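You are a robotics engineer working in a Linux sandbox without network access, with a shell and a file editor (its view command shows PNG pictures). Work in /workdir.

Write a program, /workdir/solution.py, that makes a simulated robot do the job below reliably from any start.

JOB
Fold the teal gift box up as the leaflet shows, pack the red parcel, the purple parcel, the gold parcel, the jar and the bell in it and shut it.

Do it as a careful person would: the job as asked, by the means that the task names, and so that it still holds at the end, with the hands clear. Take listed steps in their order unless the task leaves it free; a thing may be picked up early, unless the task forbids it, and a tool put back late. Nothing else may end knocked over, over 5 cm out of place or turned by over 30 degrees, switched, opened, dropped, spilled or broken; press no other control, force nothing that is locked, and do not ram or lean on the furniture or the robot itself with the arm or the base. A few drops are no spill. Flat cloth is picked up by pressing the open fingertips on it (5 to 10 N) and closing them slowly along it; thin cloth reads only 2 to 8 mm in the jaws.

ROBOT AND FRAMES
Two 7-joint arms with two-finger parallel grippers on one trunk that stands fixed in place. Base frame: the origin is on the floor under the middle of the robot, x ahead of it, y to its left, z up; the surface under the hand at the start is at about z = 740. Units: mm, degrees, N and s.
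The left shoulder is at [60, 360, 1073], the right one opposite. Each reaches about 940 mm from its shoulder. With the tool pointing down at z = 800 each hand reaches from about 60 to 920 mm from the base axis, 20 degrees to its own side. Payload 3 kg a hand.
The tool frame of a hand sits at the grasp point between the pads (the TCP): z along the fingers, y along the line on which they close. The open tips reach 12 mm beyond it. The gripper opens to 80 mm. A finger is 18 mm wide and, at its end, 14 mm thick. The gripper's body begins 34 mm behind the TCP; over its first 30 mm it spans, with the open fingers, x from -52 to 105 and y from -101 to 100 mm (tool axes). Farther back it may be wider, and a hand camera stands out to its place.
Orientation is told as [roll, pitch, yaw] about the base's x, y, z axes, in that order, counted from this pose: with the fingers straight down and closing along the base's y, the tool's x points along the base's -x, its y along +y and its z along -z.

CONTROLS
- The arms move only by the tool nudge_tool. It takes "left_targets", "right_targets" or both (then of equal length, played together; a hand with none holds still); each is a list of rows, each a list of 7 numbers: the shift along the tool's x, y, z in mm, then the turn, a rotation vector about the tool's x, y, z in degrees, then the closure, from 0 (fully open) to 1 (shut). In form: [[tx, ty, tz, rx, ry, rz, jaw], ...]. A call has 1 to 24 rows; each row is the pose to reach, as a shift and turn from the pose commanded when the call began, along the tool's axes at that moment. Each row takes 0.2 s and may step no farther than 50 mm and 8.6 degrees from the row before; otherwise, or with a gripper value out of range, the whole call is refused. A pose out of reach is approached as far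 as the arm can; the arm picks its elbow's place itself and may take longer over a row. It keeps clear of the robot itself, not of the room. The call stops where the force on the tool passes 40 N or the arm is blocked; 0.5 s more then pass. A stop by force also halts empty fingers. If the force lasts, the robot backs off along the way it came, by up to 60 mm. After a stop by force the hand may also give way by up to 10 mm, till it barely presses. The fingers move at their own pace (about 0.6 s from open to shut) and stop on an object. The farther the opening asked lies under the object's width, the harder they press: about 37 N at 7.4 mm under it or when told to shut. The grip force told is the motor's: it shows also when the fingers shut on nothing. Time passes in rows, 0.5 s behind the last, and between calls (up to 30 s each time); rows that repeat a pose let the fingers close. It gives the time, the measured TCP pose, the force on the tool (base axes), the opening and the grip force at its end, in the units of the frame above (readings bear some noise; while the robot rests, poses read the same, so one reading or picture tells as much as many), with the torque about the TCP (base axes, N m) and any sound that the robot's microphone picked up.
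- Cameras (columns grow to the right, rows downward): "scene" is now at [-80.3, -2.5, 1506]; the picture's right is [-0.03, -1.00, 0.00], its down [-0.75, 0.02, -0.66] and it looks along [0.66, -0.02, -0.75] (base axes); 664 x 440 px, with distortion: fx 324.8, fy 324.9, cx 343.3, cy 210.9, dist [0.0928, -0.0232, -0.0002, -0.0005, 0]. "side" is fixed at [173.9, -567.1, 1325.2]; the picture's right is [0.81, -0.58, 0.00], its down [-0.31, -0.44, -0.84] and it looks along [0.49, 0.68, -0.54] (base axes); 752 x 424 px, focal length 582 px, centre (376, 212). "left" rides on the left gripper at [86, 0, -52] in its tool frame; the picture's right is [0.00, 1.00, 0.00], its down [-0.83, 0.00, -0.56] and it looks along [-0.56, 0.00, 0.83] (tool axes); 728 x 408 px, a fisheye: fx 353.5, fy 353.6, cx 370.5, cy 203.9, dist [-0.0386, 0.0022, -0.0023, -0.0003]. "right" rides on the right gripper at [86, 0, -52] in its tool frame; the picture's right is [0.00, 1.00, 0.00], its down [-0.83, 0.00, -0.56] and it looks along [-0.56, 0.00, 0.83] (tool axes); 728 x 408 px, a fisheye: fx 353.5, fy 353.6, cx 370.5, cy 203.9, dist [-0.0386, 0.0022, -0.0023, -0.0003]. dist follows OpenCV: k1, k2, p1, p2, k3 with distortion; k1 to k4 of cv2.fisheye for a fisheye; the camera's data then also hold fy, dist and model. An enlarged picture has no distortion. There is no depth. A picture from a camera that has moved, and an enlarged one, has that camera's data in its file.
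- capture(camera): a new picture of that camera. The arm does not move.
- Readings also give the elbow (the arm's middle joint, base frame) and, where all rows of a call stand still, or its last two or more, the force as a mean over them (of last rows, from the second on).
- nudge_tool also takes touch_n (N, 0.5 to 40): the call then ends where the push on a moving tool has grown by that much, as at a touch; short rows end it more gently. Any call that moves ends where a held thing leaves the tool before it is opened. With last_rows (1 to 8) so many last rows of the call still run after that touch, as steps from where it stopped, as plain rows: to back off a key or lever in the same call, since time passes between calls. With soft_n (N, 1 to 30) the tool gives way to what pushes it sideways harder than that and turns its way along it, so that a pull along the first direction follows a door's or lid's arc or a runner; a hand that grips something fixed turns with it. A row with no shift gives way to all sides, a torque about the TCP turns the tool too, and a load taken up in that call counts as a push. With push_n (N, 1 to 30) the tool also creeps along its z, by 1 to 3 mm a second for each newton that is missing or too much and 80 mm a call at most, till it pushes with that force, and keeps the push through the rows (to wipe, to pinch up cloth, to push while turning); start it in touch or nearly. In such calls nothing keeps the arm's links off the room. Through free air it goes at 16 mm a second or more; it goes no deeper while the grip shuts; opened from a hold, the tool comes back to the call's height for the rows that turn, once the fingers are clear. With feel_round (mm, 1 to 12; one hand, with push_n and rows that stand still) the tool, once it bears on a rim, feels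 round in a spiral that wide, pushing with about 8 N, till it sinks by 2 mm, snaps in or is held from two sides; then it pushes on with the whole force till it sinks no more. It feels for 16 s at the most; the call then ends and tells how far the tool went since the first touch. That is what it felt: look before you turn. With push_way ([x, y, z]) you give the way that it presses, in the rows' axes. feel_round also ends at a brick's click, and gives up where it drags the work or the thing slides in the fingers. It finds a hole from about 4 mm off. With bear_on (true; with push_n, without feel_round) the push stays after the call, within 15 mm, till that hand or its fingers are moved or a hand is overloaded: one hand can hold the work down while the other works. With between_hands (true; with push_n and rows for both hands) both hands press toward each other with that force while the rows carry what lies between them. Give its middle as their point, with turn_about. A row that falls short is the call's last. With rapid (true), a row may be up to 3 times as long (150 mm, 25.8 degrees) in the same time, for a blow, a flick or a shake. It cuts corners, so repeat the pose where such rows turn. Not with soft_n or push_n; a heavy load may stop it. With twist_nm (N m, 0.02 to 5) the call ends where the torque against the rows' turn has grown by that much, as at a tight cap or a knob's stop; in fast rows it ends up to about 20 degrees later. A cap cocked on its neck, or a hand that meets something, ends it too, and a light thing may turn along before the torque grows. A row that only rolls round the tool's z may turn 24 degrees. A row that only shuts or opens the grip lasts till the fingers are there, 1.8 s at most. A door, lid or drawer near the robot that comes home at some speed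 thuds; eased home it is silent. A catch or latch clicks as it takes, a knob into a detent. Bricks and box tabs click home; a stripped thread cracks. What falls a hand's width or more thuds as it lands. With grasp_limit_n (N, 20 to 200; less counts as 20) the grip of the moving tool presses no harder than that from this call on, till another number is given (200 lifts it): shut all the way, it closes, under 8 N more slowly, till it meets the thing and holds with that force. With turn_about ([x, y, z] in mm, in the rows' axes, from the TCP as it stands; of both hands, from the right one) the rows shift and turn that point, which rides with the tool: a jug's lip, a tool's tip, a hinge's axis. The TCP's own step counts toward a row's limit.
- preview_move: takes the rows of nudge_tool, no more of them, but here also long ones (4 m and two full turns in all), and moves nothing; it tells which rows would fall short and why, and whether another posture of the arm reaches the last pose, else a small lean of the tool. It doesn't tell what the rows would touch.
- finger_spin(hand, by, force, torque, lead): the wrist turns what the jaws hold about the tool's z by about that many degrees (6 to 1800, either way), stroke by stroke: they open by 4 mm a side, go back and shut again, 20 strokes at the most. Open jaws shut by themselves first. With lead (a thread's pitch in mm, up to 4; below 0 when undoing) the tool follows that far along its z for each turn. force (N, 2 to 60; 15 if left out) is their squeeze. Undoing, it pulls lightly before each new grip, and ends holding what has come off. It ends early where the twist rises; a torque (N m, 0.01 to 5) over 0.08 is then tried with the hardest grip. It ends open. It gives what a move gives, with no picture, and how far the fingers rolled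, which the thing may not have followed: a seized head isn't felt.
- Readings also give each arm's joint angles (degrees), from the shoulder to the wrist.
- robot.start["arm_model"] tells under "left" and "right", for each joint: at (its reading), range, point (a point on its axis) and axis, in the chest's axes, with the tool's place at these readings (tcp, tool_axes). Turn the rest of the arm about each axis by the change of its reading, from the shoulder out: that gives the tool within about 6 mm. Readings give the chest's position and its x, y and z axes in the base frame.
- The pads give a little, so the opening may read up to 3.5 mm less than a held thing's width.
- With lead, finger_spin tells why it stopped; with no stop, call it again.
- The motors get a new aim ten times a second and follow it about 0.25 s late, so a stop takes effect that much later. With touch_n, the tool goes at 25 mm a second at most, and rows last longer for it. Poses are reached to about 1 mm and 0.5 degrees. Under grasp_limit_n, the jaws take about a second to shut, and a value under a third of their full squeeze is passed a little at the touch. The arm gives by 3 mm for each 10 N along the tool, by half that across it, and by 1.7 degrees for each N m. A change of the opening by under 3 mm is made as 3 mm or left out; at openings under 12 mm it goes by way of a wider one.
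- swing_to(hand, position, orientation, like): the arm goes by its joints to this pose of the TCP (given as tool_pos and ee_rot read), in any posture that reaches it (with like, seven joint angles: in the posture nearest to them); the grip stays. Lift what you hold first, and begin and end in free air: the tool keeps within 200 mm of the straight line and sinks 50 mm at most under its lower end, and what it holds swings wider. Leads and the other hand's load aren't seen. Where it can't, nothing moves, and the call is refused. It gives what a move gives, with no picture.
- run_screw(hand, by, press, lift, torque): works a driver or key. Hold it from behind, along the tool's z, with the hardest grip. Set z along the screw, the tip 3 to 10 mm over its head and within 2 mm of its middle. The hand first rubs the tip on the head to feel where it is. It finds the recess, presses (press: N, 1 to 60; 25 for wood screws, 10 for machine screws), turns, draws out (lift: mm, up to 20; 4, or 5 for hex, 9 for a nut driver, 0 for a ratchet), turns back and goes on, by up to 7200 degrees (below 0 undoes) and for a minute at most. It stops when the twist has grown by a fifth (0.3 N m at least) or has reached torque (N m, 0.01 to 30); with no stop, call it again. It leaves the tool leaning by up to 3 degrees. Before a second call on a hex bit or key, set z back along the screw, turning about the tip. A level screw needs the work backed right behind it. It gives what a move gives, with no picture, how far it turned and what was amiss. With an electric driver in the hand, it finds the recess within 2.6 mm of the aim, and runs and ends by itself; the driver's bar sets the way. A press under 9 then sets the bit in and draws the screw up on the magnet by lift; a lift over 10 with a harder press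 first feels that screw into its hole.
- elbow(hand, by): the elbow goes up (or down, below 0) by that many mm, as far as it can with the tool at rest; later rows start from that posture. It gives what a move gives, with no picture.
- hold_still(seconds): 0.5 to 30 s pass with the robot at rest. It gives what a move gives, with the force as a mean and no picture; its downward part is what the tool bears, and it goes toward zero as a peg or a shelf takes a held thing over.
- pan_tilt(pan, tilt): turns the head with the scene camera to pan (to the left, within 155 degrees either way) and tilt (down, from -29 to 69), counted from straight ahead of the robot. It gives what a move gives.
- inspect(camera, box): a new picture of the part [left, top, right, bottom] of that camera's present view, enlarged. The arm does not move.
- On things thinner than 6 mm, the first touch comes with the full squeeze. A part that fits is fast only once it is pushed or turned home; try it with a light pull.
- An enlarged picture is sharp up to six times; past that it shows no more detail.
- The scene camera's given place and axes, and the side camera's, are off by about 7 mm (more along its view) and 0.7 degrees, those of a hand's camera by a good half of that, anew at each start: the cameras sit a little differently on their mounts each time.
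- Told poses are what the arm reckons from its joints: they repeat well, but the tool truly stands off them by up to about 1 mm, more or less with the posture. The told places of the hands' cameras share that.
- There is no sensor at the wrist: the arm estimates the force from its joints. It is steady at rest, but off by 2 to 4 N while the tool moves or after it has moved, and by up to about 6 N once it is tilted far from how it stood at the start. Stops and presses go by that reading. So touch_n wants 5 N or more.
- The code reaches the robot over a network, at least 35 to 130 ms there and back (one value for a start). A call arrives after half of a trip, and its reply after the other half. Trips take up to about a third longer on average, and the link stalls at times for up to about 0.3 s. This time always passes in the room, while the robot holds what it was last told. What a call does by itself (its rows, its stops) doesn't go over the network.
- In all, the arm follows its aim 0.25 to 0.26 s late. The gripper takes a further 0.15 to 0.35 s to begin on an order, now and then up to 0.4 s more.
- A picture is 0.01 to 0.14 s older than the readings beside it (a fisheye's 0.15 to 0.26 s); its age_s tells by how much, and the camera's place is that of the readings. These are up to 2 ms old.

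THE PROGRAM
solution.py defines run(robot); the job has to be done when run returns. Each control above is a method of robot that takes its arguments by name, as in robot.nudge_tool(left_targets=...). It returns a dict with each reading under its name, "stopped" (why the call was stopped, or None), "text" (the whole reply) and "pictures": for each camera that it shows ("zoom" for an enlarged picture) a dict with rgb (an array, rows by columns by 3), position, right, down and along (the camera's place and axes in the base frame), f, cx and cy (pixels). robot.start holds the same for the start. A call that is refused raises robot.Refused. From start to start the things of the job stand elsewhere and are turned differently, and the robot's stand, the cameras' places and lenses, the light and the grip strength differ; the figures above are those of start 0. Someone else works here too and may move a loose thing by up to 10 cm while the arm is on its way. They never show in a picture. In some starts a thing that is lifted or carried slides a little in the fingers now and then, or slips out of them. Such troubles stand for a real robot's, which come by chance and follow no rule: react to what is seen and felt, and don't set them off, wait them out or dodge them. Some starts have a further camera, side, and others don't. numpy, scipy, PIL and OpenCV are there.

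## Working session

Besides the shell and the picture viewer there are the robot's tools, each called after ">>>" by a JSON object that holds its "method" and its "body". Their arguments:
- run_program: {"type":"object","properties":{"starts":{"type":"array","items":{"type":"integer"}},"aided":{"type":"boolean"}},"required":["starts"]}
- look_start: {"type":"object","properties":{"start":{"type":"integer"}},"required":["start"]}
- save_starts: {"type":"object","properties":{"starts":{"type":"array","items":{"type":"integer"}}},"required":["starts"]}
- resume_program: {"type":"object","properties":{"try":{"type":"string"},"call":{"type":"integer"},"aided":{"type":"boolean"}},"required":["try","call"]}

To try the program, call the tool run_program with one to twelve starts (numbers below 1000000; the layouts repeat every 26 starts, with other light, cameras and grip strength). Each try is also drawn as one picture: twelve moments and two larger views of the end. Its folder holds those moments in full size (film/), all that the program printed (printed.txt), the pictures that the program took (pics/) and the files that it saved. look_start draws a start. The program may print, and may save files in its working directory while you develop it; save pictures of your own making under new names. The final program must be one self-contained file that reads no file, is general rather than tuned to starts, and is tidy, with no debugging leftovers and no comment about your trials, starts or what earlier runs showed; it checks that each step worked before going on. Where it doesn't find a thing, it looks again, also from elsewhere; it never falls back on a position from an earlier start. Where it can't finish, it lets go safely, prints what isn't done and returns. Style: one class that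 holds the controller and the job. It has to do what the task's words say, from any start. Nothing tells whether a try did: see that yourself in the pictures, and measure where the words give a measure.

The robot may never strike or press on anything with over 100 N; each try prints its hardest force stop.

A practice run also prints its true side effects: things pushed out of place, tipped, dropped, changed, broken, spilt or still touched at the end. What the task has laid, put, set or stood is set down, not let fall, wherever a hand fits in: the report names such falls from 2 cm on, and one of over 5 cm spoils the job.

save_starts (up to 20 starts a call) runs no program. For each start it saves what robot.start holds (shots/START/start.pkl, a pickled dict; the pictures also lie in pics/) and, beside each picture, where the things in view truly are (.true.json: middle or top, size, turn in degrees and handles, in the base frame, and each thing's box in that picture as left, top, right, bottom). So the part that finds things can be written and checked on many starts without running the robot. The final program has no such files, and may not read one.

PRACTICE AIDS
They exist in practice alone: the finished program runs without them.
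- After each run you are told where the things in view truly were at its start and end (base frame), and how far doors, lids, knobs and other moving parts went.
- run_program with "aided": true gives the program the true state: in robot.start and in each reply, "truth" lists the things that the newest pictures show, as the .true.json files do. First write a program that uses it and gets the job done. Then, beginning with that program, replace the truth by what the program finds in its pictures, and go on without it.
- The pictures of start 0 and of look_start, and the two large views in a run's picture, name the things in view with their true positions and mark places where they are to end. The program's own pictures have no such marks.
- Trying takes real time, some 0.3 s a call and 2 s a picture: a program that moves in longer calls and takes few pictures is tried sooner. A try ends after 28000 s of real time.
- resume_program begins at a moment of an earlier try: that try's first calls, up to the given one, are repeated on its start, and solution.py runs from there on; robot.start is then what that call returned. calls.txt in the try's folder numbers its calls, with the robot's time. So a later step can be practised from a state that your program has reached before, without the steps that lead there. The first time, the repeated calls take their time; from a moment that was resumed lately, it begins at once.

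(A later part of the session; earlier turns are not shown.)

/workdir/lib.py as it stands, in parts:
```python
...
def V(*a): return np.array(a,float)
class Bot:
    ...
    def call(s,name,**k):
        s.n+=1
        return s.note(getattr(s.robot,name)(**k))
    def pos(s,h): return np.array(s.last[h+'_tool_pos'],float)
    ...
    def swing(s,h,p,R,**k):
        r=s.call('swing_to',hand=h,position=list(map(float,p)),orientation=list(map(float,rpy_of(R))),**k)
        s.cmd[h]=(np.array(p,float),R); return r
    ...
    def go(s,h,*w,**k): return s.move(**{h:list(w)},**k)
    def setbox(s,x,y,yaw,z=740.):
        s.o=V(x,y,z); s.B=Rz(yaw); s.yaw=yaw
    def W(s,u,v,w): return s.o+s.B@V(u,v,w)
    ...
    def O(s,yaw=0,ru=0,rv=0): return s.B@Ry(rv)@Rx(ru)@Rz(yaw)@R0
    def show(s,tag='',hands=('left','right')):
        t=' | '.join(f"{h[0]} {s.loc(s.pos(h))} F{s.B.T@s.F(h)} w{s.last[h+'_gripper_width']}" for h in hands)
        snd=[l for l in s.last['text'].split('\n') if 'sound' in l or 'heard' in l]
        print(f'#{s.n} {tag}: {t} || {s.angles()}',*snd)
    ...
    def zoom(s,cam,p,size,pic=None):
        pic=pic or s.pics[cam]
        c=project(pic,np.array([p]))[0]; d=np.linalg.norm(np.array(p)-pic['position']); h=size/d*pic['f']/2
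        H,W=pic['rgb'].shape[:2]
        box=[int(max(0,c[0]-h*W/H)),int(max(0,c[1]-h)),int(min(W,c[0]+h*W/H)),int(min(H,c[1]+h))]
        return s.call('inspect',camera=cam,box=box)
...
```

>>> {"method": "run_program", "body": {"starts": [0], "aided": true}}

```text
start 0: the program ran to its end; ended at 58 s after 18 calls; force stops 0; side effects: none; picture: runs/008_start0/film.png
truly, at the start (base frame, mm): teal gift box middle [568.0, 123.0, 741.0], turned 4.0 degrees; red parcel middle [501.0, -100.0, 757.0], turned 152.0 degrees; teal gift box inside top [568.0, 125.0, 743.0], turned 4.0 degrees; purple parcel middle [614.0, -102.0, 757.0], turned -93.0 degrees; gold parcel middle [708.0, -207.0, 757.0], turned -125.0 degrees; jar middle [551.0, -200.0, 756.0], turned 7.0 degrees; bell middle [725.0, -69.0, 757.0], turned 180.0 degrees; teal gift box right back ear middle [705.0, 229.0, 741.0], turned to 0.0 degrees (shut 90.0, open 0.0); red saddle middle [598.0, -345.0, 760.0], turned -5.0 degrees; teal gift box back wall middle [561.0, 220.0, 741.0], turned to -0.0 degrees (shut 90.0, open 0.0); teal gift box right lid wing middle [688.0, 323.0, 741.0], turned to 0.0 degrees (shut 90.0, open 0.0); teal gift box lid middle [555.0, 311.0, 741.0], turned to 0.0 degrees (shut 90.0, open 0.0); teal gift box right side middle [712.0, 133.0, 741.0], turned to 0.0 degrees (shut 90.0, open 0.0); wooden elephant middle [714.0, -452.0, 791.0], turned -86.0 degrees; red wheel with axle middle [598.0, -470.0, 768.0], turned -69.0 degrees; yellow seat middle [503.0, -345.0, 751.0], turned 3.0 degrees
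truly, at the end (base frame, mm): teal gift box middle [561.0, 123.0, 741.0], turned 4.0 degrees; red parcel middle [501.0, -100.0, 757.0], turned 152.0 degrees; teal gift box inside top [561.0, 125.0, 743.0], turned 4.0 degrees; purple parcel middle [614.0, -102.0, 757.0], turned -93.0 degrees; gold parcel middle [708.0, -207.0, 757.0], turned -125.0 degrees; jar middle [551.0, -200.0, 756.0], turned 7.0 degrees; bell middle [725.0, -69.0, 757.0], turned 180.0 degrees; teal gift box right side middle [705.0, 132.0, 742.0], turned to 0.1 degrees (shut 90.0, open 0.0); teal gift box right back ear middle [699.0, 228.0, 742.0], turned to 0.2 degrees (shut 90.0, open 0.0); teal gift box right front ear middle [711.0, 33.0, 742.0], turned to 0.2 degrees (shut 90.0, open 0.0); teal gift box back wall middle [555.0, 220.0, 741.0], turned to 0.0 degrees (shut 90.0, open 0.0); teal gift box front wall middle [567.0, 26.0, 742.0], turned to 0.1 degrees (shut 90.0, open 0.0); teal gift box wall top middle [569.0, 1.0, 742.0], turned to -0.0 degrees (shut 90.0, open 0.0); teal gift box right lid wing middle [683.0, 322.0, 742.0], turned to 0.0 degrees (shut 90.0, open 0.0); teal gift box inner wall middle [570.0, -25.0, 742.0], turned to -0.0 degrees (shut 90.0, open 0.0); wish box leaflet middle [924.0, 187.0, 873.0], turned -78.0 degrees
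truly, parts that move: teal gift box right back ear turns from 90 (shut) to 0 (open) degrees: 0 at the start, 0 to 0.2 on the way, 0.2 at the end; teal gift box back wall turns from 90 (shut) to 0 (open) degrees: -0 at the start, -0 to -0 on the way, 0 at the end; teal gift box right lid wing turns from 90 (shut) to 0 (open) degrees: 0 at the start, 0 to 0 on the way, 0 at the end; teal gift box lid turns from 90 (shut) to 0 (open) degrees: 0 at the start, 0 to 0 on the way, -0 at the end; teal gift box right side turns from 90 (shut) to 0 (open) degrees: 0 at the start, 0 to 7.1 on the way, 0.1 at the end; teal gift box lid flap turns from 90 (shut) to 0 (open) degrees: 0 at the start, 0 to 0 on the way, 0 at the end; teal gift box right front ear turns from 90 (shut) to 0 (open) degrees: -0 at the start, -0 to 0.2 on the way, 0.2 at the end; teal gift box front wall turns from 90 (shut) to 0 (open) degrees: -0 at the start, -0 to 0.1 on the way, 0.1 at the end
#3 above: l [131.3   0.6  22.4] F[0.3 0.3 1.8] w80.1 ||  box[568.0, 123.0, 741.0] y4.0 t0
#4 press: l [131.3   0.   14.2] F[-8.2  2.3 16.2] w79.5 ||  box[568.0, 123.0, 741.0] y4.0 t0
#5 sq: l [131.2  -0.3  14.2] F[-0.9 -0.6 13.6] w73.6 ||  box[570.0, 123.0, 741.0] y4.0 t0
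#6 a5 w76.5 g3.4 M[0.1 0.3 0.1]: l [130.4  -0.5  15.9] F[ 1.1  0.  11.3] w73.6 || RS=3.6 box[570.0, 123.0, 741.0] y4.0 t0
#7 a10 w76.1 g3.2 M[0.1 0.4 0.1]: l [129.8  -0.5  17.2] F[1.5 0.1 9.7] w73.4 || RS=7.1 box[569.0, 123.0, 741.0] y4.0 t0
#8 a15 w75.6 g0.1 M[-0.   0.4  0.1]: l [128.4  -0.5  19.3] F[0.5 0.9 8.6] w72.2 ||  box[569.0, 123.0, 741.0] y4.0 t0
#9 a20 w74.8 g0.0 M[-0.1  0.5  0.2]: l [127.   -1.   21.3] F[ 1.3 -0.5  8.9] w72.2 ||  box[569.0, 123.0, 741.0] y4.0 t0
#10 a30 w72.9 g0.1 M[ 0.   0.4 -0. ]: l [124.   -0.8  25.6] F[2.  0.3 7.6] w68.9 ||  box[569.0, 123.0, 741.0] y4.0 t0
#11 a40 w70.2 g0.1 M[-0.2  0.3 -0.1]: l [120.8  -0.6  28.5] F[1.7 0.3 7.9] w65.2 ||  box[569.0, 123.0, 741.0] y4.0 t0
#12 a50 w67.0 g0.2 M[-0.1  0.3  0.3]: l [116.7  -0.4  31.9] F[ 0.6 -0.5  9.2] w65.0 ||  box[568.0, 123.0, 741.0] y4.0 t0
#13 a60 w63.1 g0.0 M[0.1 0.4 0.2]: l [111.8  -0.5  34. ] F[ 1.8 -1.5  7.7] w59.4 ||  box[568.0, 123.0, 741.0] y4.0 t0
#15 open: l [113.2  -0.4  39. ] F[ 1.9 -0.3  5.8] w79.0 ||  box[562.0, 123.0, 741.0] y4.0 t0
#16 rel: l [122.8  -0.1  99. ] F[-1.5 -0.9 -0.4] w80.1 ||  box[561.0, 123.0, 741.0] y4.0 t0
#17 : l [122.9   0.   99.1] F[-1.4 -0.9 -0.3] w80.1 ||  box[561.0, 123.0, 741.0] y4.0 t0
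#18 : l [122.9   0.   99.1] F[-1.4 -1.  -0.3] w80.1 ||  box[561.0, 123.0, 741.0] y4.0 t0
```

```bash
cd /workdir; cat > solution.py <<'E'
import sys,os
sys.path.insert(0,'/workdir')
from lib import *
def run(robot):
    b=Bot(robot); b.pics=robot.start['pictures']
    b.setbox(568,123,4)
    b.go('right',(V(500,-450,1050),None,1.0))
    def pose(phi,w,u0,z0):
        R=b.O(90,0,-phi)
        c,s=np.cos(np.radians(phi)),np.sin(np.radians(phi))
        e=V(c,0,s); n=V(-s,0,c)
        p=V(u0,0,z0)+e*(w/2+14)+n*12
        return b.W(*p),R
    u0=76.5
    p,R=pose(-2,80,u0,100); b.go('left',(p,R,0.0))
    p,R=pose(-2,80,u0,12); b.go('left',(p,R,0.0),(None,)); b.show('above',['left'])
    p,R=pose(-2,80,u0,-6); b.go('left',(p,R,0.0),(None,),step=3); b.show('press',['left'])
    u0+=3
    p,R=pose(-2,74,u0,-6); b.go('left',(p,R,1-70/80),(None,),(None,),(None,)); b.show(f'sq g{b.last["left_grip_force"]}',['left'])
    u0+=0
    for a in (5,10,15,20,30,40,50,60):
        E=V(121.5+45.7*np.cos(np.radians(a))-76.5-3,1.5+45.7*np.sin(np.radians(a))-3-1.5)
        w=np.linalg.norm(E)-14; phi=np.degrees(np.arctan2(E[1],E[0]))
        p,R=pose(phi,w,u0,-6); b.go('left',(p,R,1-(w-4.5)/80),(None,),turn=4); b.show(f'a{a} w{w:.1f} g{b.last["left_grip_force"]} M{(b.B.T@b.last["left_moment"])[1]:.2f}',['left'])
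        if a in (5,20): b.zoom('side',b.W(140,0,20),120)
    b.zoom('side',b.W(140,0,20),160)
    b.go('left',(b.pos('left')+b.B@V(4,0,4),None,0),(None,),(None,)); b.show('open',['left'])
    b.go('left',(b.pos('left')+b.B@V(10,0,60),)); b.show('rel',['left'])
    b.call('hold_still',seconds=5); b.show('',['left'])
    b.call('hold_still',seconds=30); b.show('',['left'])
E
```

```text
(no output)
```

>>> {"method": "run_program", "body": {"starts": [0], "aided": true}}

```text
start 0: the program ran to its end; ended at 58 s after 20 calls; force stops 0; side effects: none; picture: runs/009_start0/film.png
truly, at the start (base frame, mm): teal gift box middle [568.0, 123.0, 741.0], turned 4.0 degrees; red parcel middle [501.0, -100.0, 757.0], turned 152.0 degrees; teal gift box inside top [568.0, 125.0, 743.0], turned 4.0 degrees; purple parcel middle [614.0, -102.0, 757.0], turned -93.0 degrees; gold parcel middle [708.0, -207.0, 757.0], turned -125.0 degrees; jar middle [551.0, -200.0, 756.0], turned 7.0 degrees; bell middle [725.0, -69.0, 757.0], turned 180.0 degrees; teal gift box right back ear middle [705.0, 229.0, 741.0], turned to 0.0 degrees (shut 90.0, open 0.0); red saddle middle [598.0, -345.0, 760.0], turned -5.0 degrees; teal gift box back wall middle [561.0, 220.0, 741.0], turned to -0.0 degrees (shut 90.0, open 0.0); teal gift box right lid wing middle [688.0, 323.0, 741.0], turned to 0.0 degrees (shut 90.0, open 0.0); teal gift box lid middle [555.0, 311.0, 741.0], turned to 0.0 degrees (shut 90.0, open 0.0); teal gift box right side middle [712.0, 133.0, 741.0], turned to 0.0 degrees (shut 90.0, open 0.0); wooden elephant middle [714.0, -452.0, 791.0], turned -86.0 degrees; red wheel with axle middle [598.0, -470.0, 768.0], turned -69.0 degrees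; yellow seat middle [503.0, -345.0, 751.0], turned 3.0 degrees
truly, at the end (base frame, mm): teal gift box middle [565.0, 123.0, 741.0], turned 4.0 degrees; red parcel middle [501.0, -100.0, 757.0], turned 152.0 degrees; teal gift box inside top [565.0, 125.0, 743.0], turned 4.0 degrees; purple parcel middle [614.0, -102.0, 757.0], turned -93.0 degrees; gold parcel middle [708.0, -207.0, 757.0], turned -125.0 degrees; jar middle [551.0, -200.0, 756.0], turned 7.0 degrees; bell middle [725.0, -69.0, 757.0], turned 180.0 degrees; teal gift box right side middle [709.0, 132.0, 742.0], turned to 2.5 degrees (shut 90.0, open 0.0); teal gift box right back ear middle [702.0, 228.0, 743.0], turned to 0.1 degrees (shut 90.0, open 0.0); teal gift box right front ear middle [715.0, 33.0, 742.0], turned to 0.0 degrees (shut 90.0, open 0.0); teal gift box front wall middle [571.0, 26.0, 742.0], turned to 0.0 degrees (shut 90.0, open 0.0); teal gift box back wall middle [559.0, 219.0, 741.0], turned to 0.0 degrees (shut 90.0, open 0.0); teal gift box wall top middle [573.0, 0.0, 742.0], turned to -0.0 degrees (shut 90.0, open 0.0); teal gift box right lid wing middle [686.0, 322.0, 742.0], turned to 0.0 degrees (shut 90.0, open 0.0); teal gift box inner wall middle [574.0, -25.0, 742.0], turned to -0.0 degrees (shut 90.0, open 0.0); wish box leaflet middle [924.0, 187.0, 873.0], turned -78.0 degrees
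truly, parts that move: teal gift box right back ear turns from 90 (shut) to 0 (open) degrees: 0 at the start, 0 to 0.2 on the way, 0.1 at the end; teal gift box back wall turns from 90 (shut) to 0 (open) degrees: -0 at the start, -0 to 0.1 on the way, 0 at the end; teal gift box right lid wing turns from 90 (shut) to 0 (open) degrees: 0 at the start, 0 to 0 on the way, 0 at the end; teal gift box lid turns from 90 (shut) to 0 (open) degrees: 0 at the start, -0.1 to 0 on the way, -0 at the end; teal gift box right side turns from 90 (shut) to 0 (open) degrees: 0 at the start, 0 to 15.2 on the way, 2.5 at the end; teal gift box lid flap turns from 90 (shut) to 0 (open) degrees: 0 at the start, 0 to 0 on the way, 0 at the end; teal gift box right front ear turns from 90 (shut) to 0 (open) degrees: -0 at the start, -0 to -0 on the way, 0 at the end; teal gift box front wall turns from 90 (shut) to 0 (open) degrees: -0 at the start, -0 to 0.2 on the way, 0 at the end
#3 above: l [131.3   0.6  22.4] F[0.3 0.3 1.8] w80.1 ||  box[568.0, 123.0, 741.0] y4.0 t0
#4 press: l [131.3   0.   14.1] F[-10.9   3.7  22.3] w79.5 ||  box[568.0, 123.0, 741.0] y4.0 t0
#5 sq g4.1: l [131.8  -0.5  14.3] F[-6.7  2.7 21.3] w70.8 ||  box[569.0, 123.0, 741.0] y4.0 t0
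#6 a5 w73.5 g4.7 M0.61: l [131.5  -0.7  15.4] F[-2.6  2.2 17.6] w70.8 || RS=2.8 box[569.0, 123.0, 741.0] y4.0 t0
#8 a10 w73.1 g9.3 M0.95: l [130.7  -0.5  17.2] F[-1.1  1.3 14.9] w70.3 || RS=6.8 box[569.0, 123.0, 741.0] y4.0 t0
#9 a15 w72.6 g8.5 M0.98: l [129.9  -0.6  19.1] F[ 2.6  1.7 12.1] w70.0 || RS=11.4 box[569.0, 123.0, 741.0] y4.0 t0
#10 a20 w71.9 g6.8 M0.84: l [129.1  -0.4  20.6] F[ 1.8  1.6 12.9] w69.7 || RS=15.2 box[569.0, 123.0, 741.0] y4.0 t0
#12 a30 w70.0 g0.0 M0.69: l [125.7  -0.6  24.2] F[ 0.1  0.7 13.3] w65.2 || RS=2.4 box[569.0, 123.0, 741.0] y4.0 t0
#13 a40 w67.4 g0.0 M0.55: l [122.3  -0.5  27.9] F[ 2.2  1.3 12.6] w61.6 || RS=2.4 box[570.0, 123.0, 741.0] y4.0 t0
#14 a50 w64.2 g0.1 M0.03: l [118.2  -0.4  30.6] F[ 2.6 -0.6  9.4] w57.4 || RS=2.4 box[570.0, 123.0, 741.0] y4.0 t0
#15 a60 w60.5 g0.1 M0.21: l [113.9  -0.5  32.7] F[ 2.9 -2.2 10. ] w54.6 || RS=2.4 box[570.0, 123.0, 741.0] y4.0 t0
#17 open: l [118.7  -1.   39.8] F[ 1.3 -0.2  4.6] w79.2 || RS=2.5 box[565.0, 123.0, 741.0] y4.0 t0
#18 rel: l [128.1  -0.6  99.7] F[ 1.1 -1.3 -0.9] w80.1 || RS=2.5 box[565.0, 123.0, 741.0] y4.0 t0
#19 : l [128.4  -0.6 100.1] F[ 1.3 -1.5 -0.4] w80.1 || RS=2.5 box[565.0, 123.0, 741.0] y4.0 t0
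#20 : l [128.4  -0.6 100.1] F[ 1.4 -1.6 -0.6] w80.1 || RS=2.5 box[565.0, 123.0, 741.0] y4.0 t0
```

```bash
cd /workdir; cat > m <<'E'
#!/usr/bin/env python3
# montage of last run's pictures: ./m [run-offset|dir] pattern cols width [indices]
import sys,glob,cv2,numpy as np,os
a=sys.argv[1:]
d=sorted(glob.glob('/workdir/runs/*'))[-int(a[0])] if a[0].isdigit() else a[0]
fs=sorted(glob.glob(d+'/pics/'+a[1]+'.png'))+sorted(glob.glob(d+'/'+a[1]+'.png'))
cols=int(a[2]); w=int(a[3])
if len(a)>4: fs=eval('np.array(fs)['+a[4]+']').tolist()
ims=[]
for f in fs:
    i=cv2.imread(f); h=int(w*0.58); s=min(w/i.shape[1],h/i.shape[0]); i=cv2.resize(i,None,fx=s,fy=s,interpolation=cv2.INTER_AREA)
    c=np.zeros((h,w,3),np.uint8); c[:i.shape[0],:i.shape[1]]=i[:h,:w]; cv2.putText(c,os.path.basename(f)[:-4],(4,14),0,.5,(0,255,255),1); ims.append(c)
while len(ims)%cols: ims.append(ims[0]*0)
cv2.imwrite('/workdir/view/m.png',np.vstack([np.hstack(ims[i:i+cols]) for i in range(0,len(ims),cols)])); print(d,len(fs))
E
chmod +x m; ./m 1 '*zoom' 2 700
```

```text
/workdir/runs/009_start0 3
```

View /workdir/view/m.png

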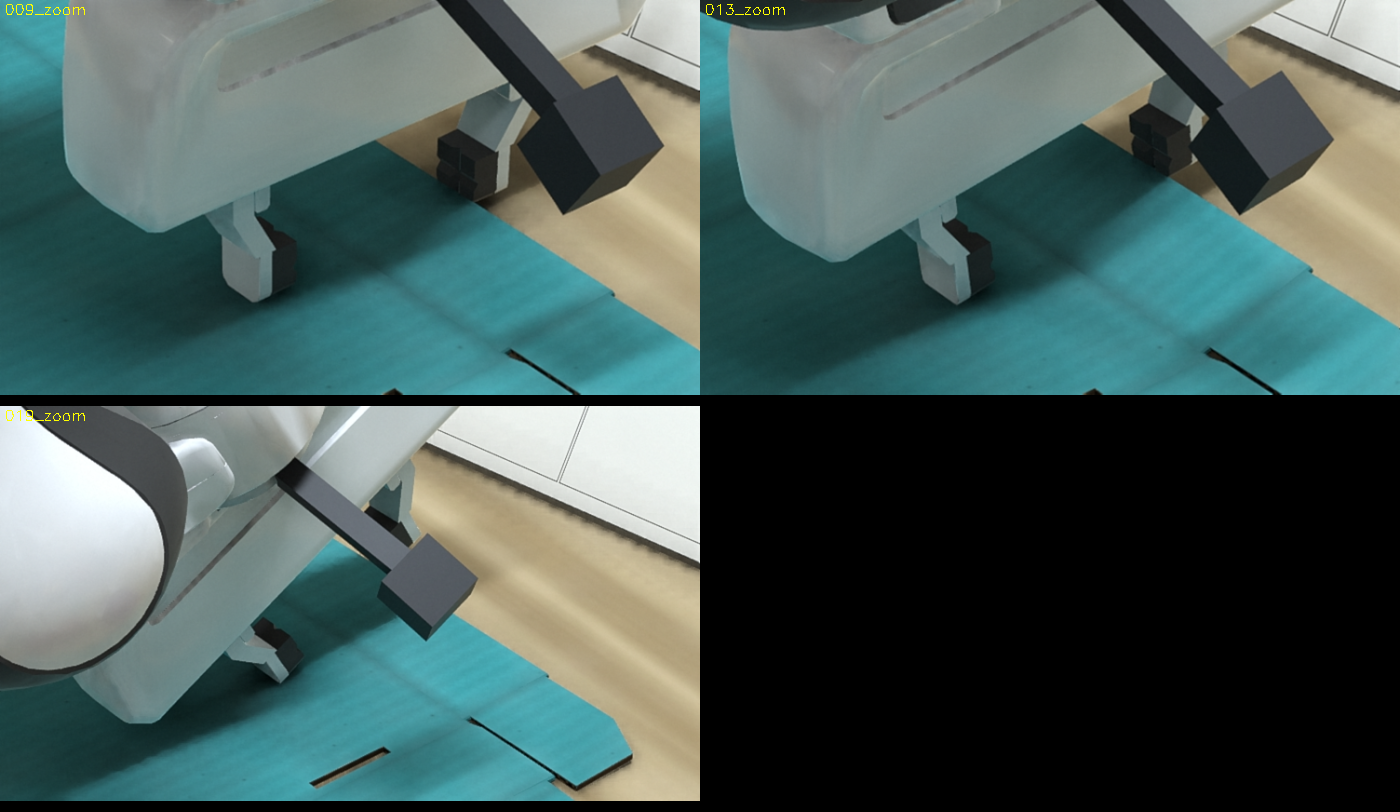

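```bash
cd /workdir; cat > solution.py <<'E'
import sys,os
sys.path.insert(0,'/workdir')
from lib import *
def run(robot):
    b=Bot(robot); b.pics=robot.start['pictures']
    b.setbox(568,123,4)
    S=b.pics['side']; a,d,r=S['along'],S['down'],S['right']
    b.go('left',(V(500,500,1050),None,0.0))
    p=S['position']+a*400+d*40
    def RR(x,z): 
        M=np.array([x,np.cross(z,x),z]).T; return Rot.from_matrix(M).as_matrix()
    for x,z in ((-a,d),(r,d)):
        try:
            b.swing('right',p,RR(x,z))
        except robot.Refused as e: print(e); continue
        b.go('right',(None,None,0.5),(None,),(None,))
        b.show()
        b.call('capture',camera='side')
        b.zoom('side',p-z*10,70)
    x,z=a,d
    b.swing('right',p,RR(x,z)); b.call('capture',camera='side'); b.zoom('side',p-z*10,70)
    x=(a+r*1.2); x/=np.linalg.norm(x)
    b.swing('right',p,RR(x,z)); b.zoom('side',p-z*10,70)
    b.call('inspect',camera='right',box=[250,260,490,408])
E
```

```text
(no output)
```

>>> {"method": "run_program", "body": {"starts": [0], "aided": true}}

```text
start 0: the program ran to its end; ended at 15 s after 15 calls; force stops 0; side effects: none; picture: runs/010_start0/film.png
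truly, at the start (base frame, mm): teal gift box middle [568.0, 123.0, 741.0], turned 4.0 degrees; red parcel middle [501.0, -100.0, 757.0], turned 152.0 degrees; teal gift box inside top [568.0, 125.0, 743.0], turned 4.0 degrees; purple parcel middle [614.0, -102.0, 757.0], turned -93.0 degrees; gold parcel middle [708.0, -207.0, 757.0], turned -125.0 degrees; jar middle [551.0, -200.0, 756.0], turned 7.0 degrees; bell middle [725.0, -69.0, 757.0], turned 180.0 degrees; teal gift box right back ear middle [705.0, 229.0, 741.0], turned to 0.0 degrees (shut 90.0, open 0.0); red saddle middle [598.0, -345.0, 760.0], turned -5.0 degrees; teal gift box back wall middle [561.0, 220.0, 741.0], turned to -0.0 degrees (shut 90.0, open 0.0); teal gift box right lid wing middle [688.0, 323.0, 741.0], turned to 0.0 degrees (shut 90.0, open 0.0); teal gift box lid middle [555.0, 311.0, 741.0], turned to 0.0 degrees (shut 90.0, open 0.0); teal gift box right side middle [712.0, 133.0, 741.0], turned to 0.0 degrees (shut 90.0, open 0.0); wooden elephant middle [714.0, -452.0, 791.0], turned -86.0 degrees; red wheel with axle middle [598.0, -470.0, 768.0], turned -69.0 degrees; yellow seat middle [503.0, -345.0, 751.0], turned 3.0 degrees
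truly, at the end (base frame, mm): teal gift box middle [568.0, 123.0, 741.0], turned 4.0 degrees; red parcel middle [501.0, -100.0, 757.0], turned 152.0 degrees; teal gift box inside top [568.0, 125.0, 743.0], turned 4.0 degrees; purple parcel middle [614.0, -102.0, 757.0], turned -93.0 degrees; gold parcel middle [708.0, -207.0, 757.0], turned -125.0 degrees; jar middle [551.0, -200.0, 756.0], turned 7.0 degrees; bell middle [725.0, -69.0, 757.0], turned 180.0 degrees; rattle middle [473.0, 665.0, 780.0], turned -90.0 degrees; teal gift box lid flap middle [549.0, 398.0, 741.0], turned to 0.0 degrees (shut 90.0, open 0.0); yellow seat middle [503.0, -345.0, 751.0], turned 3.0 degrees; teal gift box lid middle [555.0, 311.0, 741.0], turned to 0.0 degrees (shut 90.0, open 0.0); red wheel with axle middle [518.0, -470.0, 768.0], turned -69.0 degrees; teal gift box left lid wing middle [421.0, 304.0, 741.0], turned to 0.0 degrees (shut 90.0, open 0.0); red saddle middle [598.0, -345.0, 760.0], turned -5.0 degrees; teal gift box right lid wing middle [688.0, 323.0, 741.0], turned to 0.0 degrees (shut 90.0, open 0.0); silver parcel middle [473.0, 780.0, 757.0], turned -88.0 degrees
truly, parts that move: teal gift box right back ear turns from 90 (shut) to 0 (open) degrees: 0 at the start, 0 to 0 on the way, 0 at the end; teal gift box back wall turns from 90 (shut) to 0 (open) degrees: -0 at the start, -0 to -0 on the way, -0 at the end; teal gift box right lid wing turns from 90 (shut) to 0 (open) degrees: 0 at the start, 0 to 0 on the way, 0 at the end; teal gift box lid turns from 90 (shut) to 0 (open) degrees: 0 at the start, 0 to 0 on the way, 0 at the end; teal gift box right side turns from 90 (shut) to 0 (open) degrees: 0 at the start, 0 to 0 on the way, 0 at the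 end; teal gift box lid flap turns from 90 (shut) to 0 (open) degrees: 0 at the start, 0 to 0 on the way, 0 at the end; teal gift box left lid wing turns from 90 (shut) to 0 (open) degrees: 0 at the start, 0 to 0 on the way, 0 at the end
#3 : l [-40.8 380.1 310.2] F[ 0.2 -0.9  2.1] w80.1 | r [-240.8 -418.4  335.2] F[-1.   0.9 -2.5] w40.0 ||  box[568.0, 123.0, 741.0] y4.0 t0
#7 : l [-40.8 380.1 310.2] F[-0.1  1.3  1.2] w80.1 | r [-241.  -418.5  335.1] F[-1.4 -0.2 -2. ] w40.0 ||  box[568.0, 123.0, 741.0] y4.0 t0
```

```bash
cd /workdir; ./m 1 '*zoom' 2 752; cp view/m.png view/m1.png;  ./m 1 '0*side' 2 752; cat runs/010*/pics/*zoom.json
```

```text
/workdir/runs/010_start0 5
/workdir/runs/010_start0 4
{"position": [173.9, -567.1, 1325.2], "right": [0.8135, -0.5815, 0.0], "down": [-0.3144, -0.4399, -0.8412], "along": [0.4892, 0.6844, -0.5407], "f": 2420.0, "cx": 378.1, "cy": 33.3, "age_s": 0.045}{"position": [173.9, -567.1, 1325.2], "right": [0.8135, -0.5815, 0.0], "down": [-0.3144, -0.4399, -0.8412], "along": [0.4892, 0.6844, -0.5407], "f": 2420.0, "cx": 378.1, "cy": 33.3, "age_s": 0.035}{"position": [173.9, -567.1, 1325.2], "right": [0.8135, -0.5815, 0.0], "down": [-0.3144, -0.4399, -0.8412], "along": [0.4892, 0.6844, -0.5407], "f": 2420.0, "cx": 378.1, "cy": 33.3, "age_s": 0.043}{"position": [173.9, -567.1, 1325.2], "right": [0.8135, -0.5815, 0.0], "down": [-0.3144, -0.4399, -0.8412], "along": [0.4892, 0.6844, -0.5407], "f": 2420.0, "cx": 378.1, "cy": 33.3, "age_s": 0.038}{"position": [454.0, -288.5, 1089.7], "right": [0.1451, -0.8981, 0.4153], "down": [-0.5973, 0.2552, 0.7604], "along": [-0.7888, -0.3584, -0.4994], "f": 885.1, "cx": 365.6, "cy": -16.5, "age_s": 0.185}
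```

View /workdir/view/m1.png

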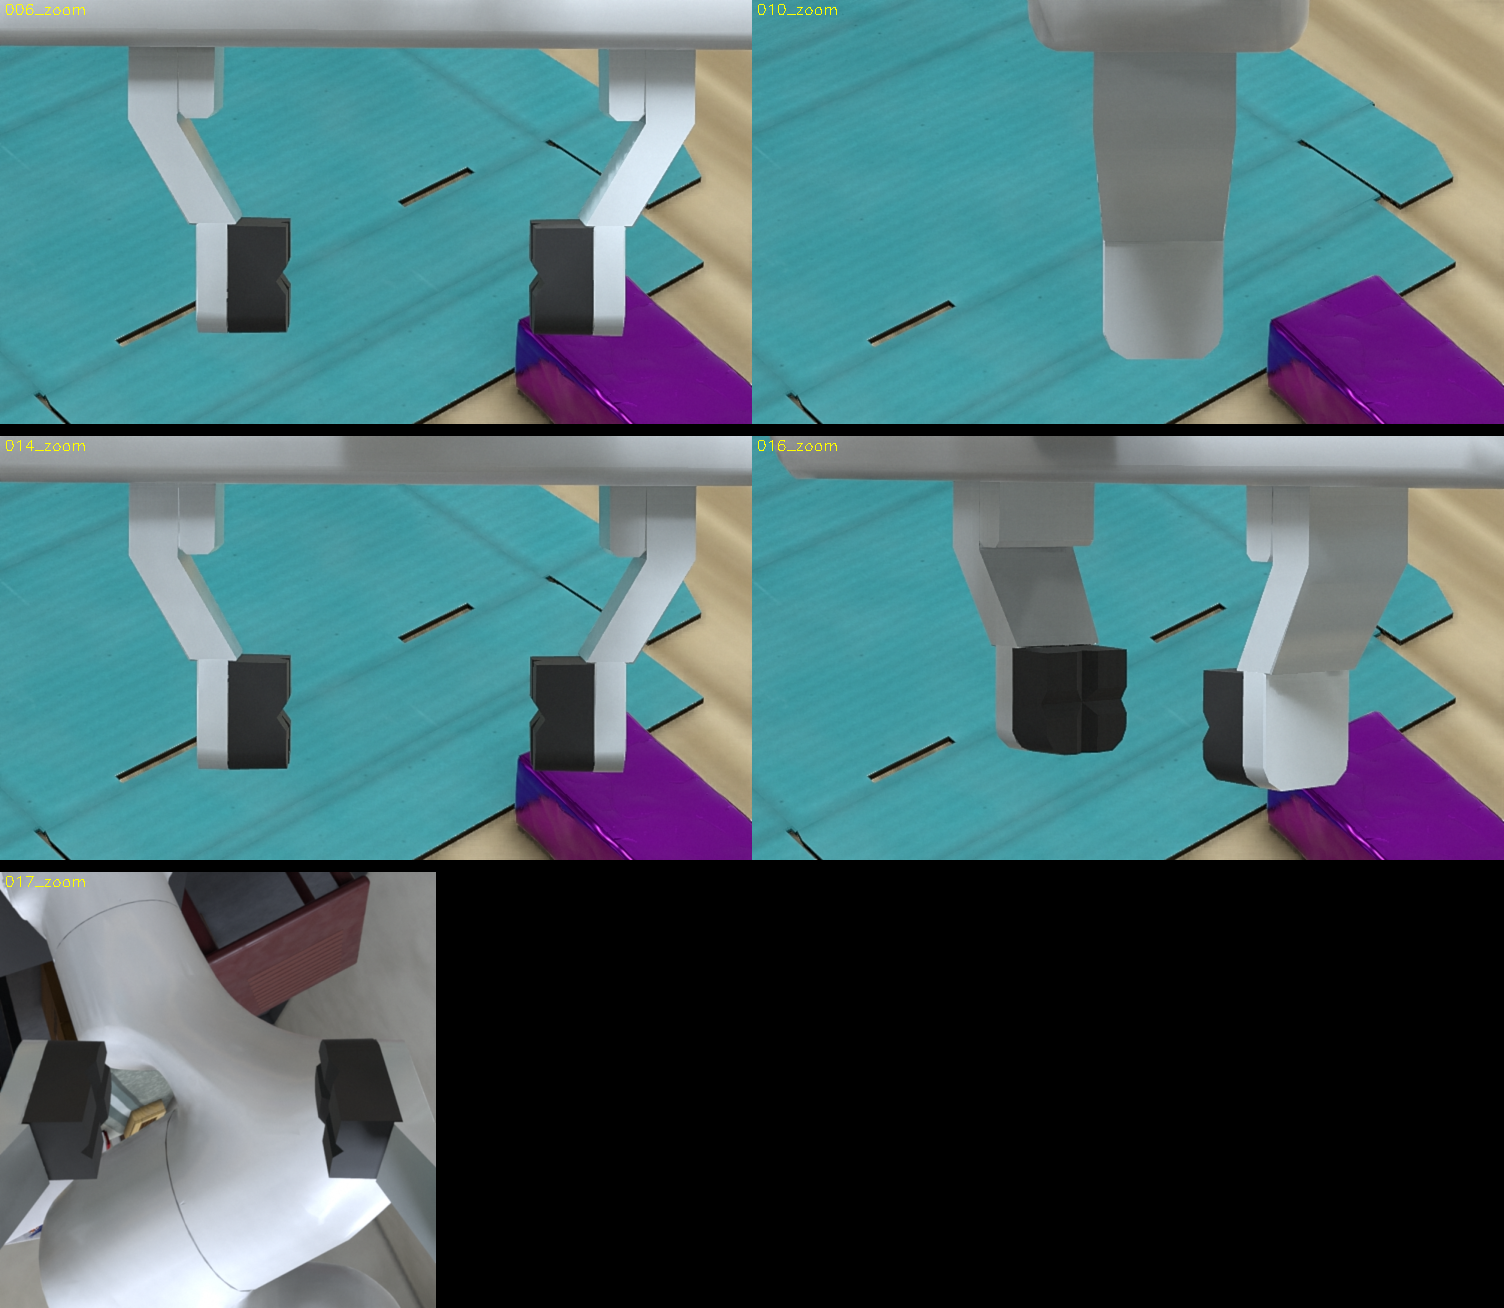

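View /workdir/view/m.png

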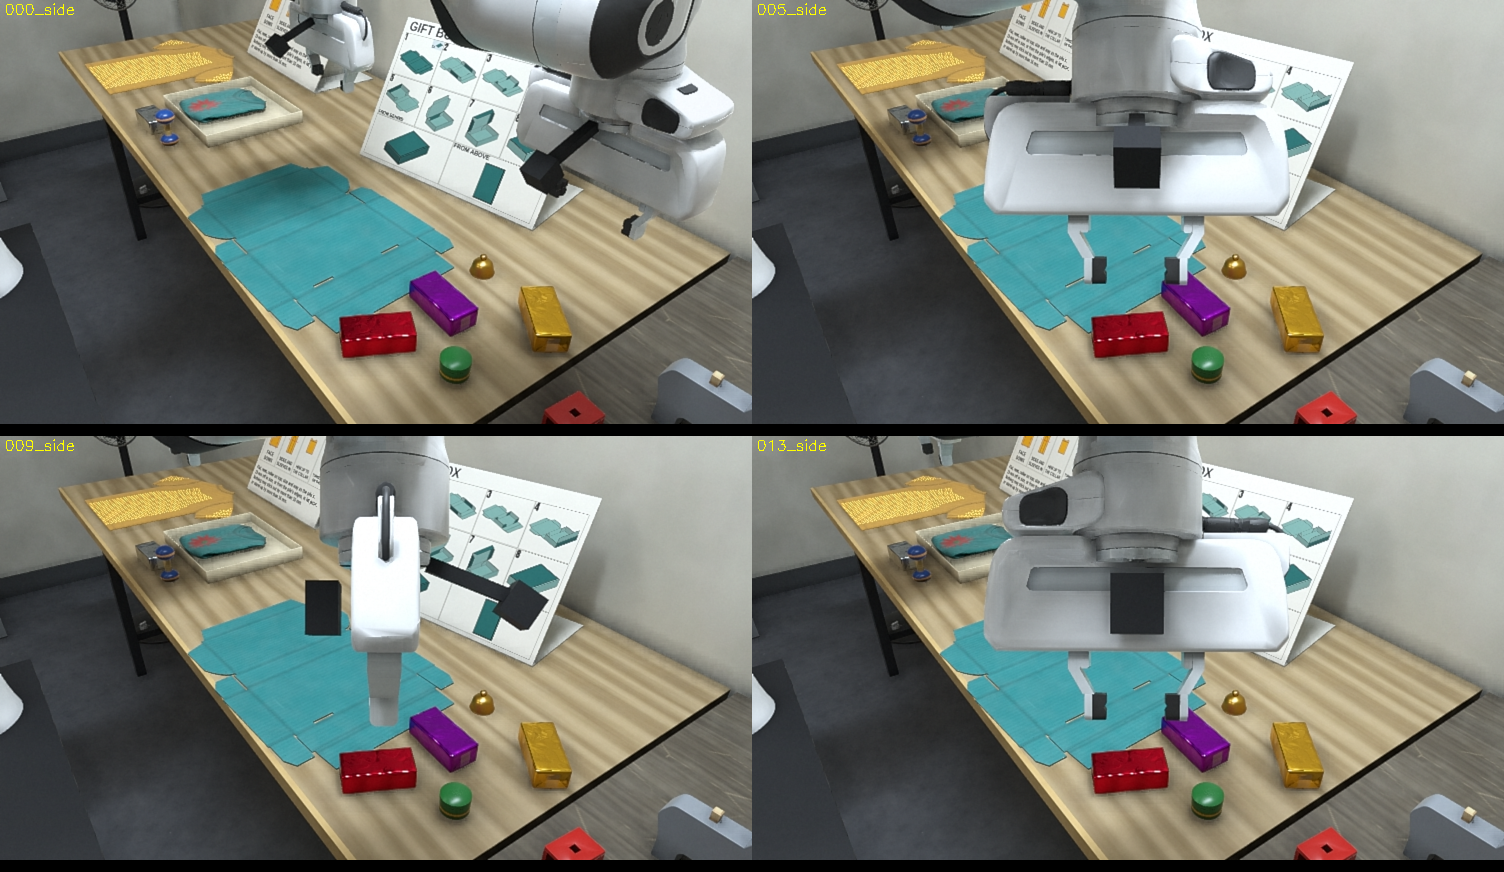

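```bash
cd /workdir
cat > solution.py <<'E'
import sys,os
sys.path.insert(0,'/workdir')
from lib import *
def run(robot):
    b=Bot(robot); b.pics=robot.start['pictures']
    b.setbox(568,123,4)
    L=['left']
    b.go('right',(V(500,-450,1050),None,1.0))
    def pose(phi,w,u0,z0):
        R=b.O(90,0,-phi)
        c,s=np.cos(np.radians(phi)),np.sin(np.radians(phi))
        e=V(c,0,s); n=V(-s,0,c)
        p=V(u0,0,z0)+e*(w/2+14)+n*12
        return b.W(*p),R
    u0=74.5
    p,R=pose(-2,80,u0,100); b.go('left',(p,R,0.0))
    p,R=pose(-2,80,u0,12); b.go('left',(p,R,0.0),(None,)); b.show('above',['left'])
    p,R=pose(-2,80,u0,-7); b.go('left',(p,R,0.0),(None,),step=3); b.show('press',['left'])
    b.go('left',(None,None,1.0),grasp_limit_n=20); b.show(f'sq g{b.last["left_grip_force"]}',['left'])
    w0=b.last['left_gripper_width']; u0+=(80-w0)/2; D=w0+14-45.7
    for a in (5,10,15,20,30,40,50):
        E=V(D+45.7*np.cos(np.radians(a)),1.5+45.7*np.sin(np.radians(a))-3-1.5)
        w=np.linalg.norm(E)-14; phi=np.degrees(np.arctan2(E[1],E[0]))
        p,R=pose(phi,w,u0,-7); b.go('left',(p,R),turn=4); b.show(f'a{a} w{w:.1f} g{b.last["left_grip_force"]} M{(b.B.T@b.last["left_moment"])[1]:.2f}',['left'])
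    b.zoom('side',b.W(140,0,20),160)
    b.go('left',(b.pos('left')+b.B@V(0,0,1),None,None)); 
    b.go('left',(b.pos('left')+b.B@V(4,0,6),None,0),(None,),(None,)); b.show('open',['left'])
    b.go('left',(b.pos('left')+b.B@V(10,0,60),)); b.show('rel',['left'])
    b.call('hold_still',seconds=20); b.show('',['left'])
E
```

```text
(no output)
```

>>> {"method": "run_program", "body": {"starts": [0], "aided": true}}

```text
start 0: the program ran to its end; ended at 47 s after 17 calls; force stops 3, the hardest at 40 N; side effects: none; picture: runs/011_start0/film.png
truly, at the start (base frame, mm): teal gift box middle [568.0, 123.0, 741.0], turned 4.0 degrees; red parcel middle [501.0, -100.0, 757.0], turned 152.0 degrees; teal gift box inside top [568.0, 125.0, 743.0], turned 4.0 degrees; purple parcel middle [614.0, -102.0, 757.0], turned -93.0 degrees; gold parcel middle [708.0, -207.0, 757.0], turned -125.0 degrees; jar middle [551.0, -200.0, 756.0], turned 7.0 degrees; bell middle [725.0, -69.0, 757.0], turned 180.0 degrees; teal gift box right back ear middle [705.0, 229.0, 741.0], turned to 0.0 degrees (shut 90.0, open 0.0); red saddle middle [598.0, -345.0, 760.0], turned -5.0 degrees; teal gift box back wall middle [561.0, 220.0, 741.0], turned to -0.0 degrees (shut 90.0, open 0.0); teal gift box right lid wing middle [688.0, 323.0, 741.0], turned to 0.0 degrees (shut 90.0, open 0.0); teal gift box lid middle [555.0, 311.0, 741.0], turned to 0.0 degrees (shut 90.0, open 0.0); teal gift box right side middle [712.0, 133.0, 741.0], turned to 0.0 degrees (shut 90.0, open 0.0); wooden elephant middle [714.0, -452.0, 791.0], turned -86.0 degrees; red wheel with axle middle [598.0, -470.0, 768.0], turned -69.0 degrees; yellow seat middle [503.0, -345.0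, 751.0], turned 3.0 degrees
truly, at the end (base frame, mm): teal gift box middle [553.0, 124.0, 741.0], turned 2.0 degrees; red parcel middle [501.0, -100.0, 757.0], turned 152.0 degrees; teal gift box inside top [553.0, 125.0, 743.0], turned 2.0 degrees; purple parcel middle [614.0, -102.0, 757.0], turned -93.0 degrees; gold parcel middle [708.0, -207.0, 757.0], turned -125.0 degrees; jar middle [551.0, -200.0, 756.0], turned 7.0 degrees; bell middle [725.0, -69.0, 757.0], turned 180.0 degrees; teal gift box right side middle [697.0, 130.0, 742.0], turned to 0.4 degrees (shut 90.0, open 0.0); teal gift box right back ear middle [693.0, 226.0, 742.0], turned to 0.5 degrees (shut 90.0, open 0.0); teal gift box right front ear middle [701.0, 31.0, 742.0], turned to 0.4 degrees (shut 90.0, open 0.0); teal gift box back wall middle [549.0, 220.0, 741.0], turned to 0.0 degrees (shut 90.0, open 0.0); teal gift box front wall middle [557.0, 27.0, 742.0], turned to 0.4 degrees (shut 90.0, open 0.0); teal gift box wall top middle [559.0, 1.0, 742.0], turned to 0.1 degrees (shut 90.0, open 0.0); teal gift box right lid wing middle [679.0, 320.0, 742.0], turned to 0.1 degrees (shut 90.0, open 0.0); teal gift box inner wall middle [560.0, -24.0, 742.0], turned to 0.1 degrees (shut 90.0, open 0.0); wish box leaflet middle [924.0, 187.0, 873.0], turned -78.0 degrees
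truly, parts that move: teal gift box right back ear turns from 90 (shut) to 0 (open) degrees: 0 at the start, 0 to 0.5 on the way, 0.5 at the end; teal gift box back wall turns from 90 (shut) to 0 (open) degrees: -0 at the start, -0 to 0.1 on the way, 0 at the end; teal gift box right lid wing turns from 90 (shut) to 0 (open) degrees: 0 at the start, 0 to 0.1 on the way, 0.1 at the end; teal gift box lid turns from 90 (shut) to 0 (open) degrees: 0 at the start, -0.1 to 0 on the way, -0 at the end; teal gift box right side turns from 90 (shut) to 0 (open) degrees: 0 at the start, 0 to 1.1 on the way, 0.4 at the end; teal gift box lid flap turns from 90 (shut) to 0 (open) degrees: 0 at the start, 0 to 0 on the way, 0 at the end; teal gift box right front ear turns from 90 (shut) to 0 (open) degrees: -0 at the start, -0 to 0.4 on the way, 0.4 at the end; teal gift box front wall turns from 90 (shut) to 0 (open) degrees: -0 at the start, -0 to 0.4 on the way, 0.4 at the end
#3 above: l [128.7   0.2  22. ] F[0.6 0.1 1.2] w80.1 ||  box[568.0, 123.0, 741.0] y4.0 t0
#4 press: l [129.7  -0.1  14.4] F[-11.7   4.3  23.3] w79.5 ||  box[568.0, 123.0, 741.0] y4.0 t0
  stopped: stopped in row 1 (left hand): the force on the tool passed its limit at 40 N (the readings are from after the stop)
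#5 sq g0.2: l [134.2  -0.8  14.4] F[-1.2 -0.   3.1] w59.9 || RS=1.1 box[556.0, 125.0, 741.0] y3.0 t0
  stopped: stopped in row 1 (left hand): the force on the tool passed its limit at 40 N (the readings are from after the stop)
#6 a5 w59.7 g0.2 M0.07: l [128.8  -1.7  15.7] F[ 0.2 -0.5  3.4] w24.4 ||  box[566.0, 123.0, 741.0] y3.0 t0
  stopped: stopped in row 1 (left hand): the force on the tool passed its limit at 40 N (the readings are from after the stop)
#7 a10 w59.4 g0.0 M0.03: l [129.4  -1.7  16.4] F[-1.   1.2  2. ] w7.0 ||  box[573.0, 123.0, 741.0] y4.0 t0
#8 a15 w58.9 g1.6 M0.45: l [126.   -1.7  16. ] F[-0.2  0.8 10.6] w0.0 ||  box[575.0, 123.0, 741.0] y4.0 t0
#9 a20 w58.3 g0.8 M0.30: l [125.2  -1.7  16.7] F[ 1.1 -1.2  9.1] w0.0 ||  box[575.0, 123.0, 741.0] y4.0 t0
#10 a30 w56.6 g0.6 M0.11: l [122.2  -0.8  18.3] F[ 2.4 -0.1  3.9] w0.0 ||  box[574.0, 124.0, 741.0] y4.0 t0
#11 a40 w54.5 g1.2 M0.06: l [117.6  -0.   19.7] F[-0.5 -1.7  0.9] w0.0 ||  box[572.0, 124.0, 741.0] y4.0 t0
#12 a50 w51.9 g1.1 M0.06: l [112.7  -0.2  22.1] F[-0.4 -0.1 -0.8] w0.0 ||  box[572.0, 124.0, 741.0] y4.0 t0
#15 open: l [117.7  -1.3  37.8] F[ 3.   2.3 18.4] w78.4 ||  box[555.0, 123.0, 741.0] y3.0 t0
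#16 rel: l [126.8  -1.3  97.2] F[ 1.  -0.3  0.5] w79.8 ||  box[553.0, 124.0, 741.0] y2.0 t0
#17 : l [126.8  -1.7  97.6] F[-0.  -0.6 -0.3] w79.8 ||  box[553.0, 124.0, 741.0] y2.0 t0
```

```bash
cd /workdir; cat > solution.py <<'E'
import sys,os
sys.path.insert(0,'/workdir')
from lib import *
def run(robot):
    b=Bot(robot); b.pics=robot.start['pictures']
    b.setbox(568,123,4)
    L=['left']
    b.go('right',(V(500,-450,1050),None,1.0))
    def pose(phi,w,u0,z0):
        R=b.O(90,0,-phi)
        c,s=np.cos(np.radians(phi)),np.sin(np.radians(phi))
        e=V(c,0,s); n=V(-s,0,c)
        p=V(u0,0,z0)+e*(w/2+14)+n*12
        return b.W(*p),R
    g=lambda: b.last['left_grip_force']
    for stroke in range(2):
        t=b.truth['teal gift box']; b.setbox(*t['centre'][:2],t['yaw'])
        u0=76
        p,R=pose(-2,80,u0,60); b.go('left',(p,R,0.0))
        p,R=pose(-2,80,u0,12); b.go('left',(p,R,0.0))
        p,R=pose(-2,80,u0,-7); b.go('left',(p,R,0.0),step=3); b.show('press',['left'])
        w=80
        while g()<12 and w>60:
            w-=3.2
            b.go('left',(None,None,1-w/80),(None,)); b.show(f'sq {w:.1f} g{g()}',L)
        w0=b.last['left_gripper_width']; u0+=(80-w0)/2; D=w0+14-45.7; sq=w0-w
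        for a in (5,10,15,20,30,40,50,60):
            E=V(D+45.7*np.cos(np.radians(a)),1.5+45.7*np.sin(np.radians(a))-3-1.5)
            w=np.linalg.norm(E)-14; phi=np.degrees(np.arctan2(E[1],E[0]))
            p,R=pose(phi,w,u0,-7); b.go('left',(p,R,1-(w-sq-1)/80),turn=4); b.show(f'a{a} w{w:.1f} g{g()} M{(b.B.T@b.last["left_moment"])[1]:.2f}',['left'])
            if g()<1: break
        b.zoom('side',b.W(140,0,20),160)
        b.go('left',(b.pos('left')+b.B@V(0,0,2),None,None)); 
        b.go('left',(b.pos('left')+b.B@V(4,0,3),None,0),(None,),(None,)); b.show('open',['left'])
        b.go('left',(b.pos('left')+b.B@V(10,0,60),)); b.show('rel',['left'])
        if b.truth['right side']['now']>20: break
    b.call('hold_still',seconds=20); b.show('',['left'])
E
```

```text
(no output)
```

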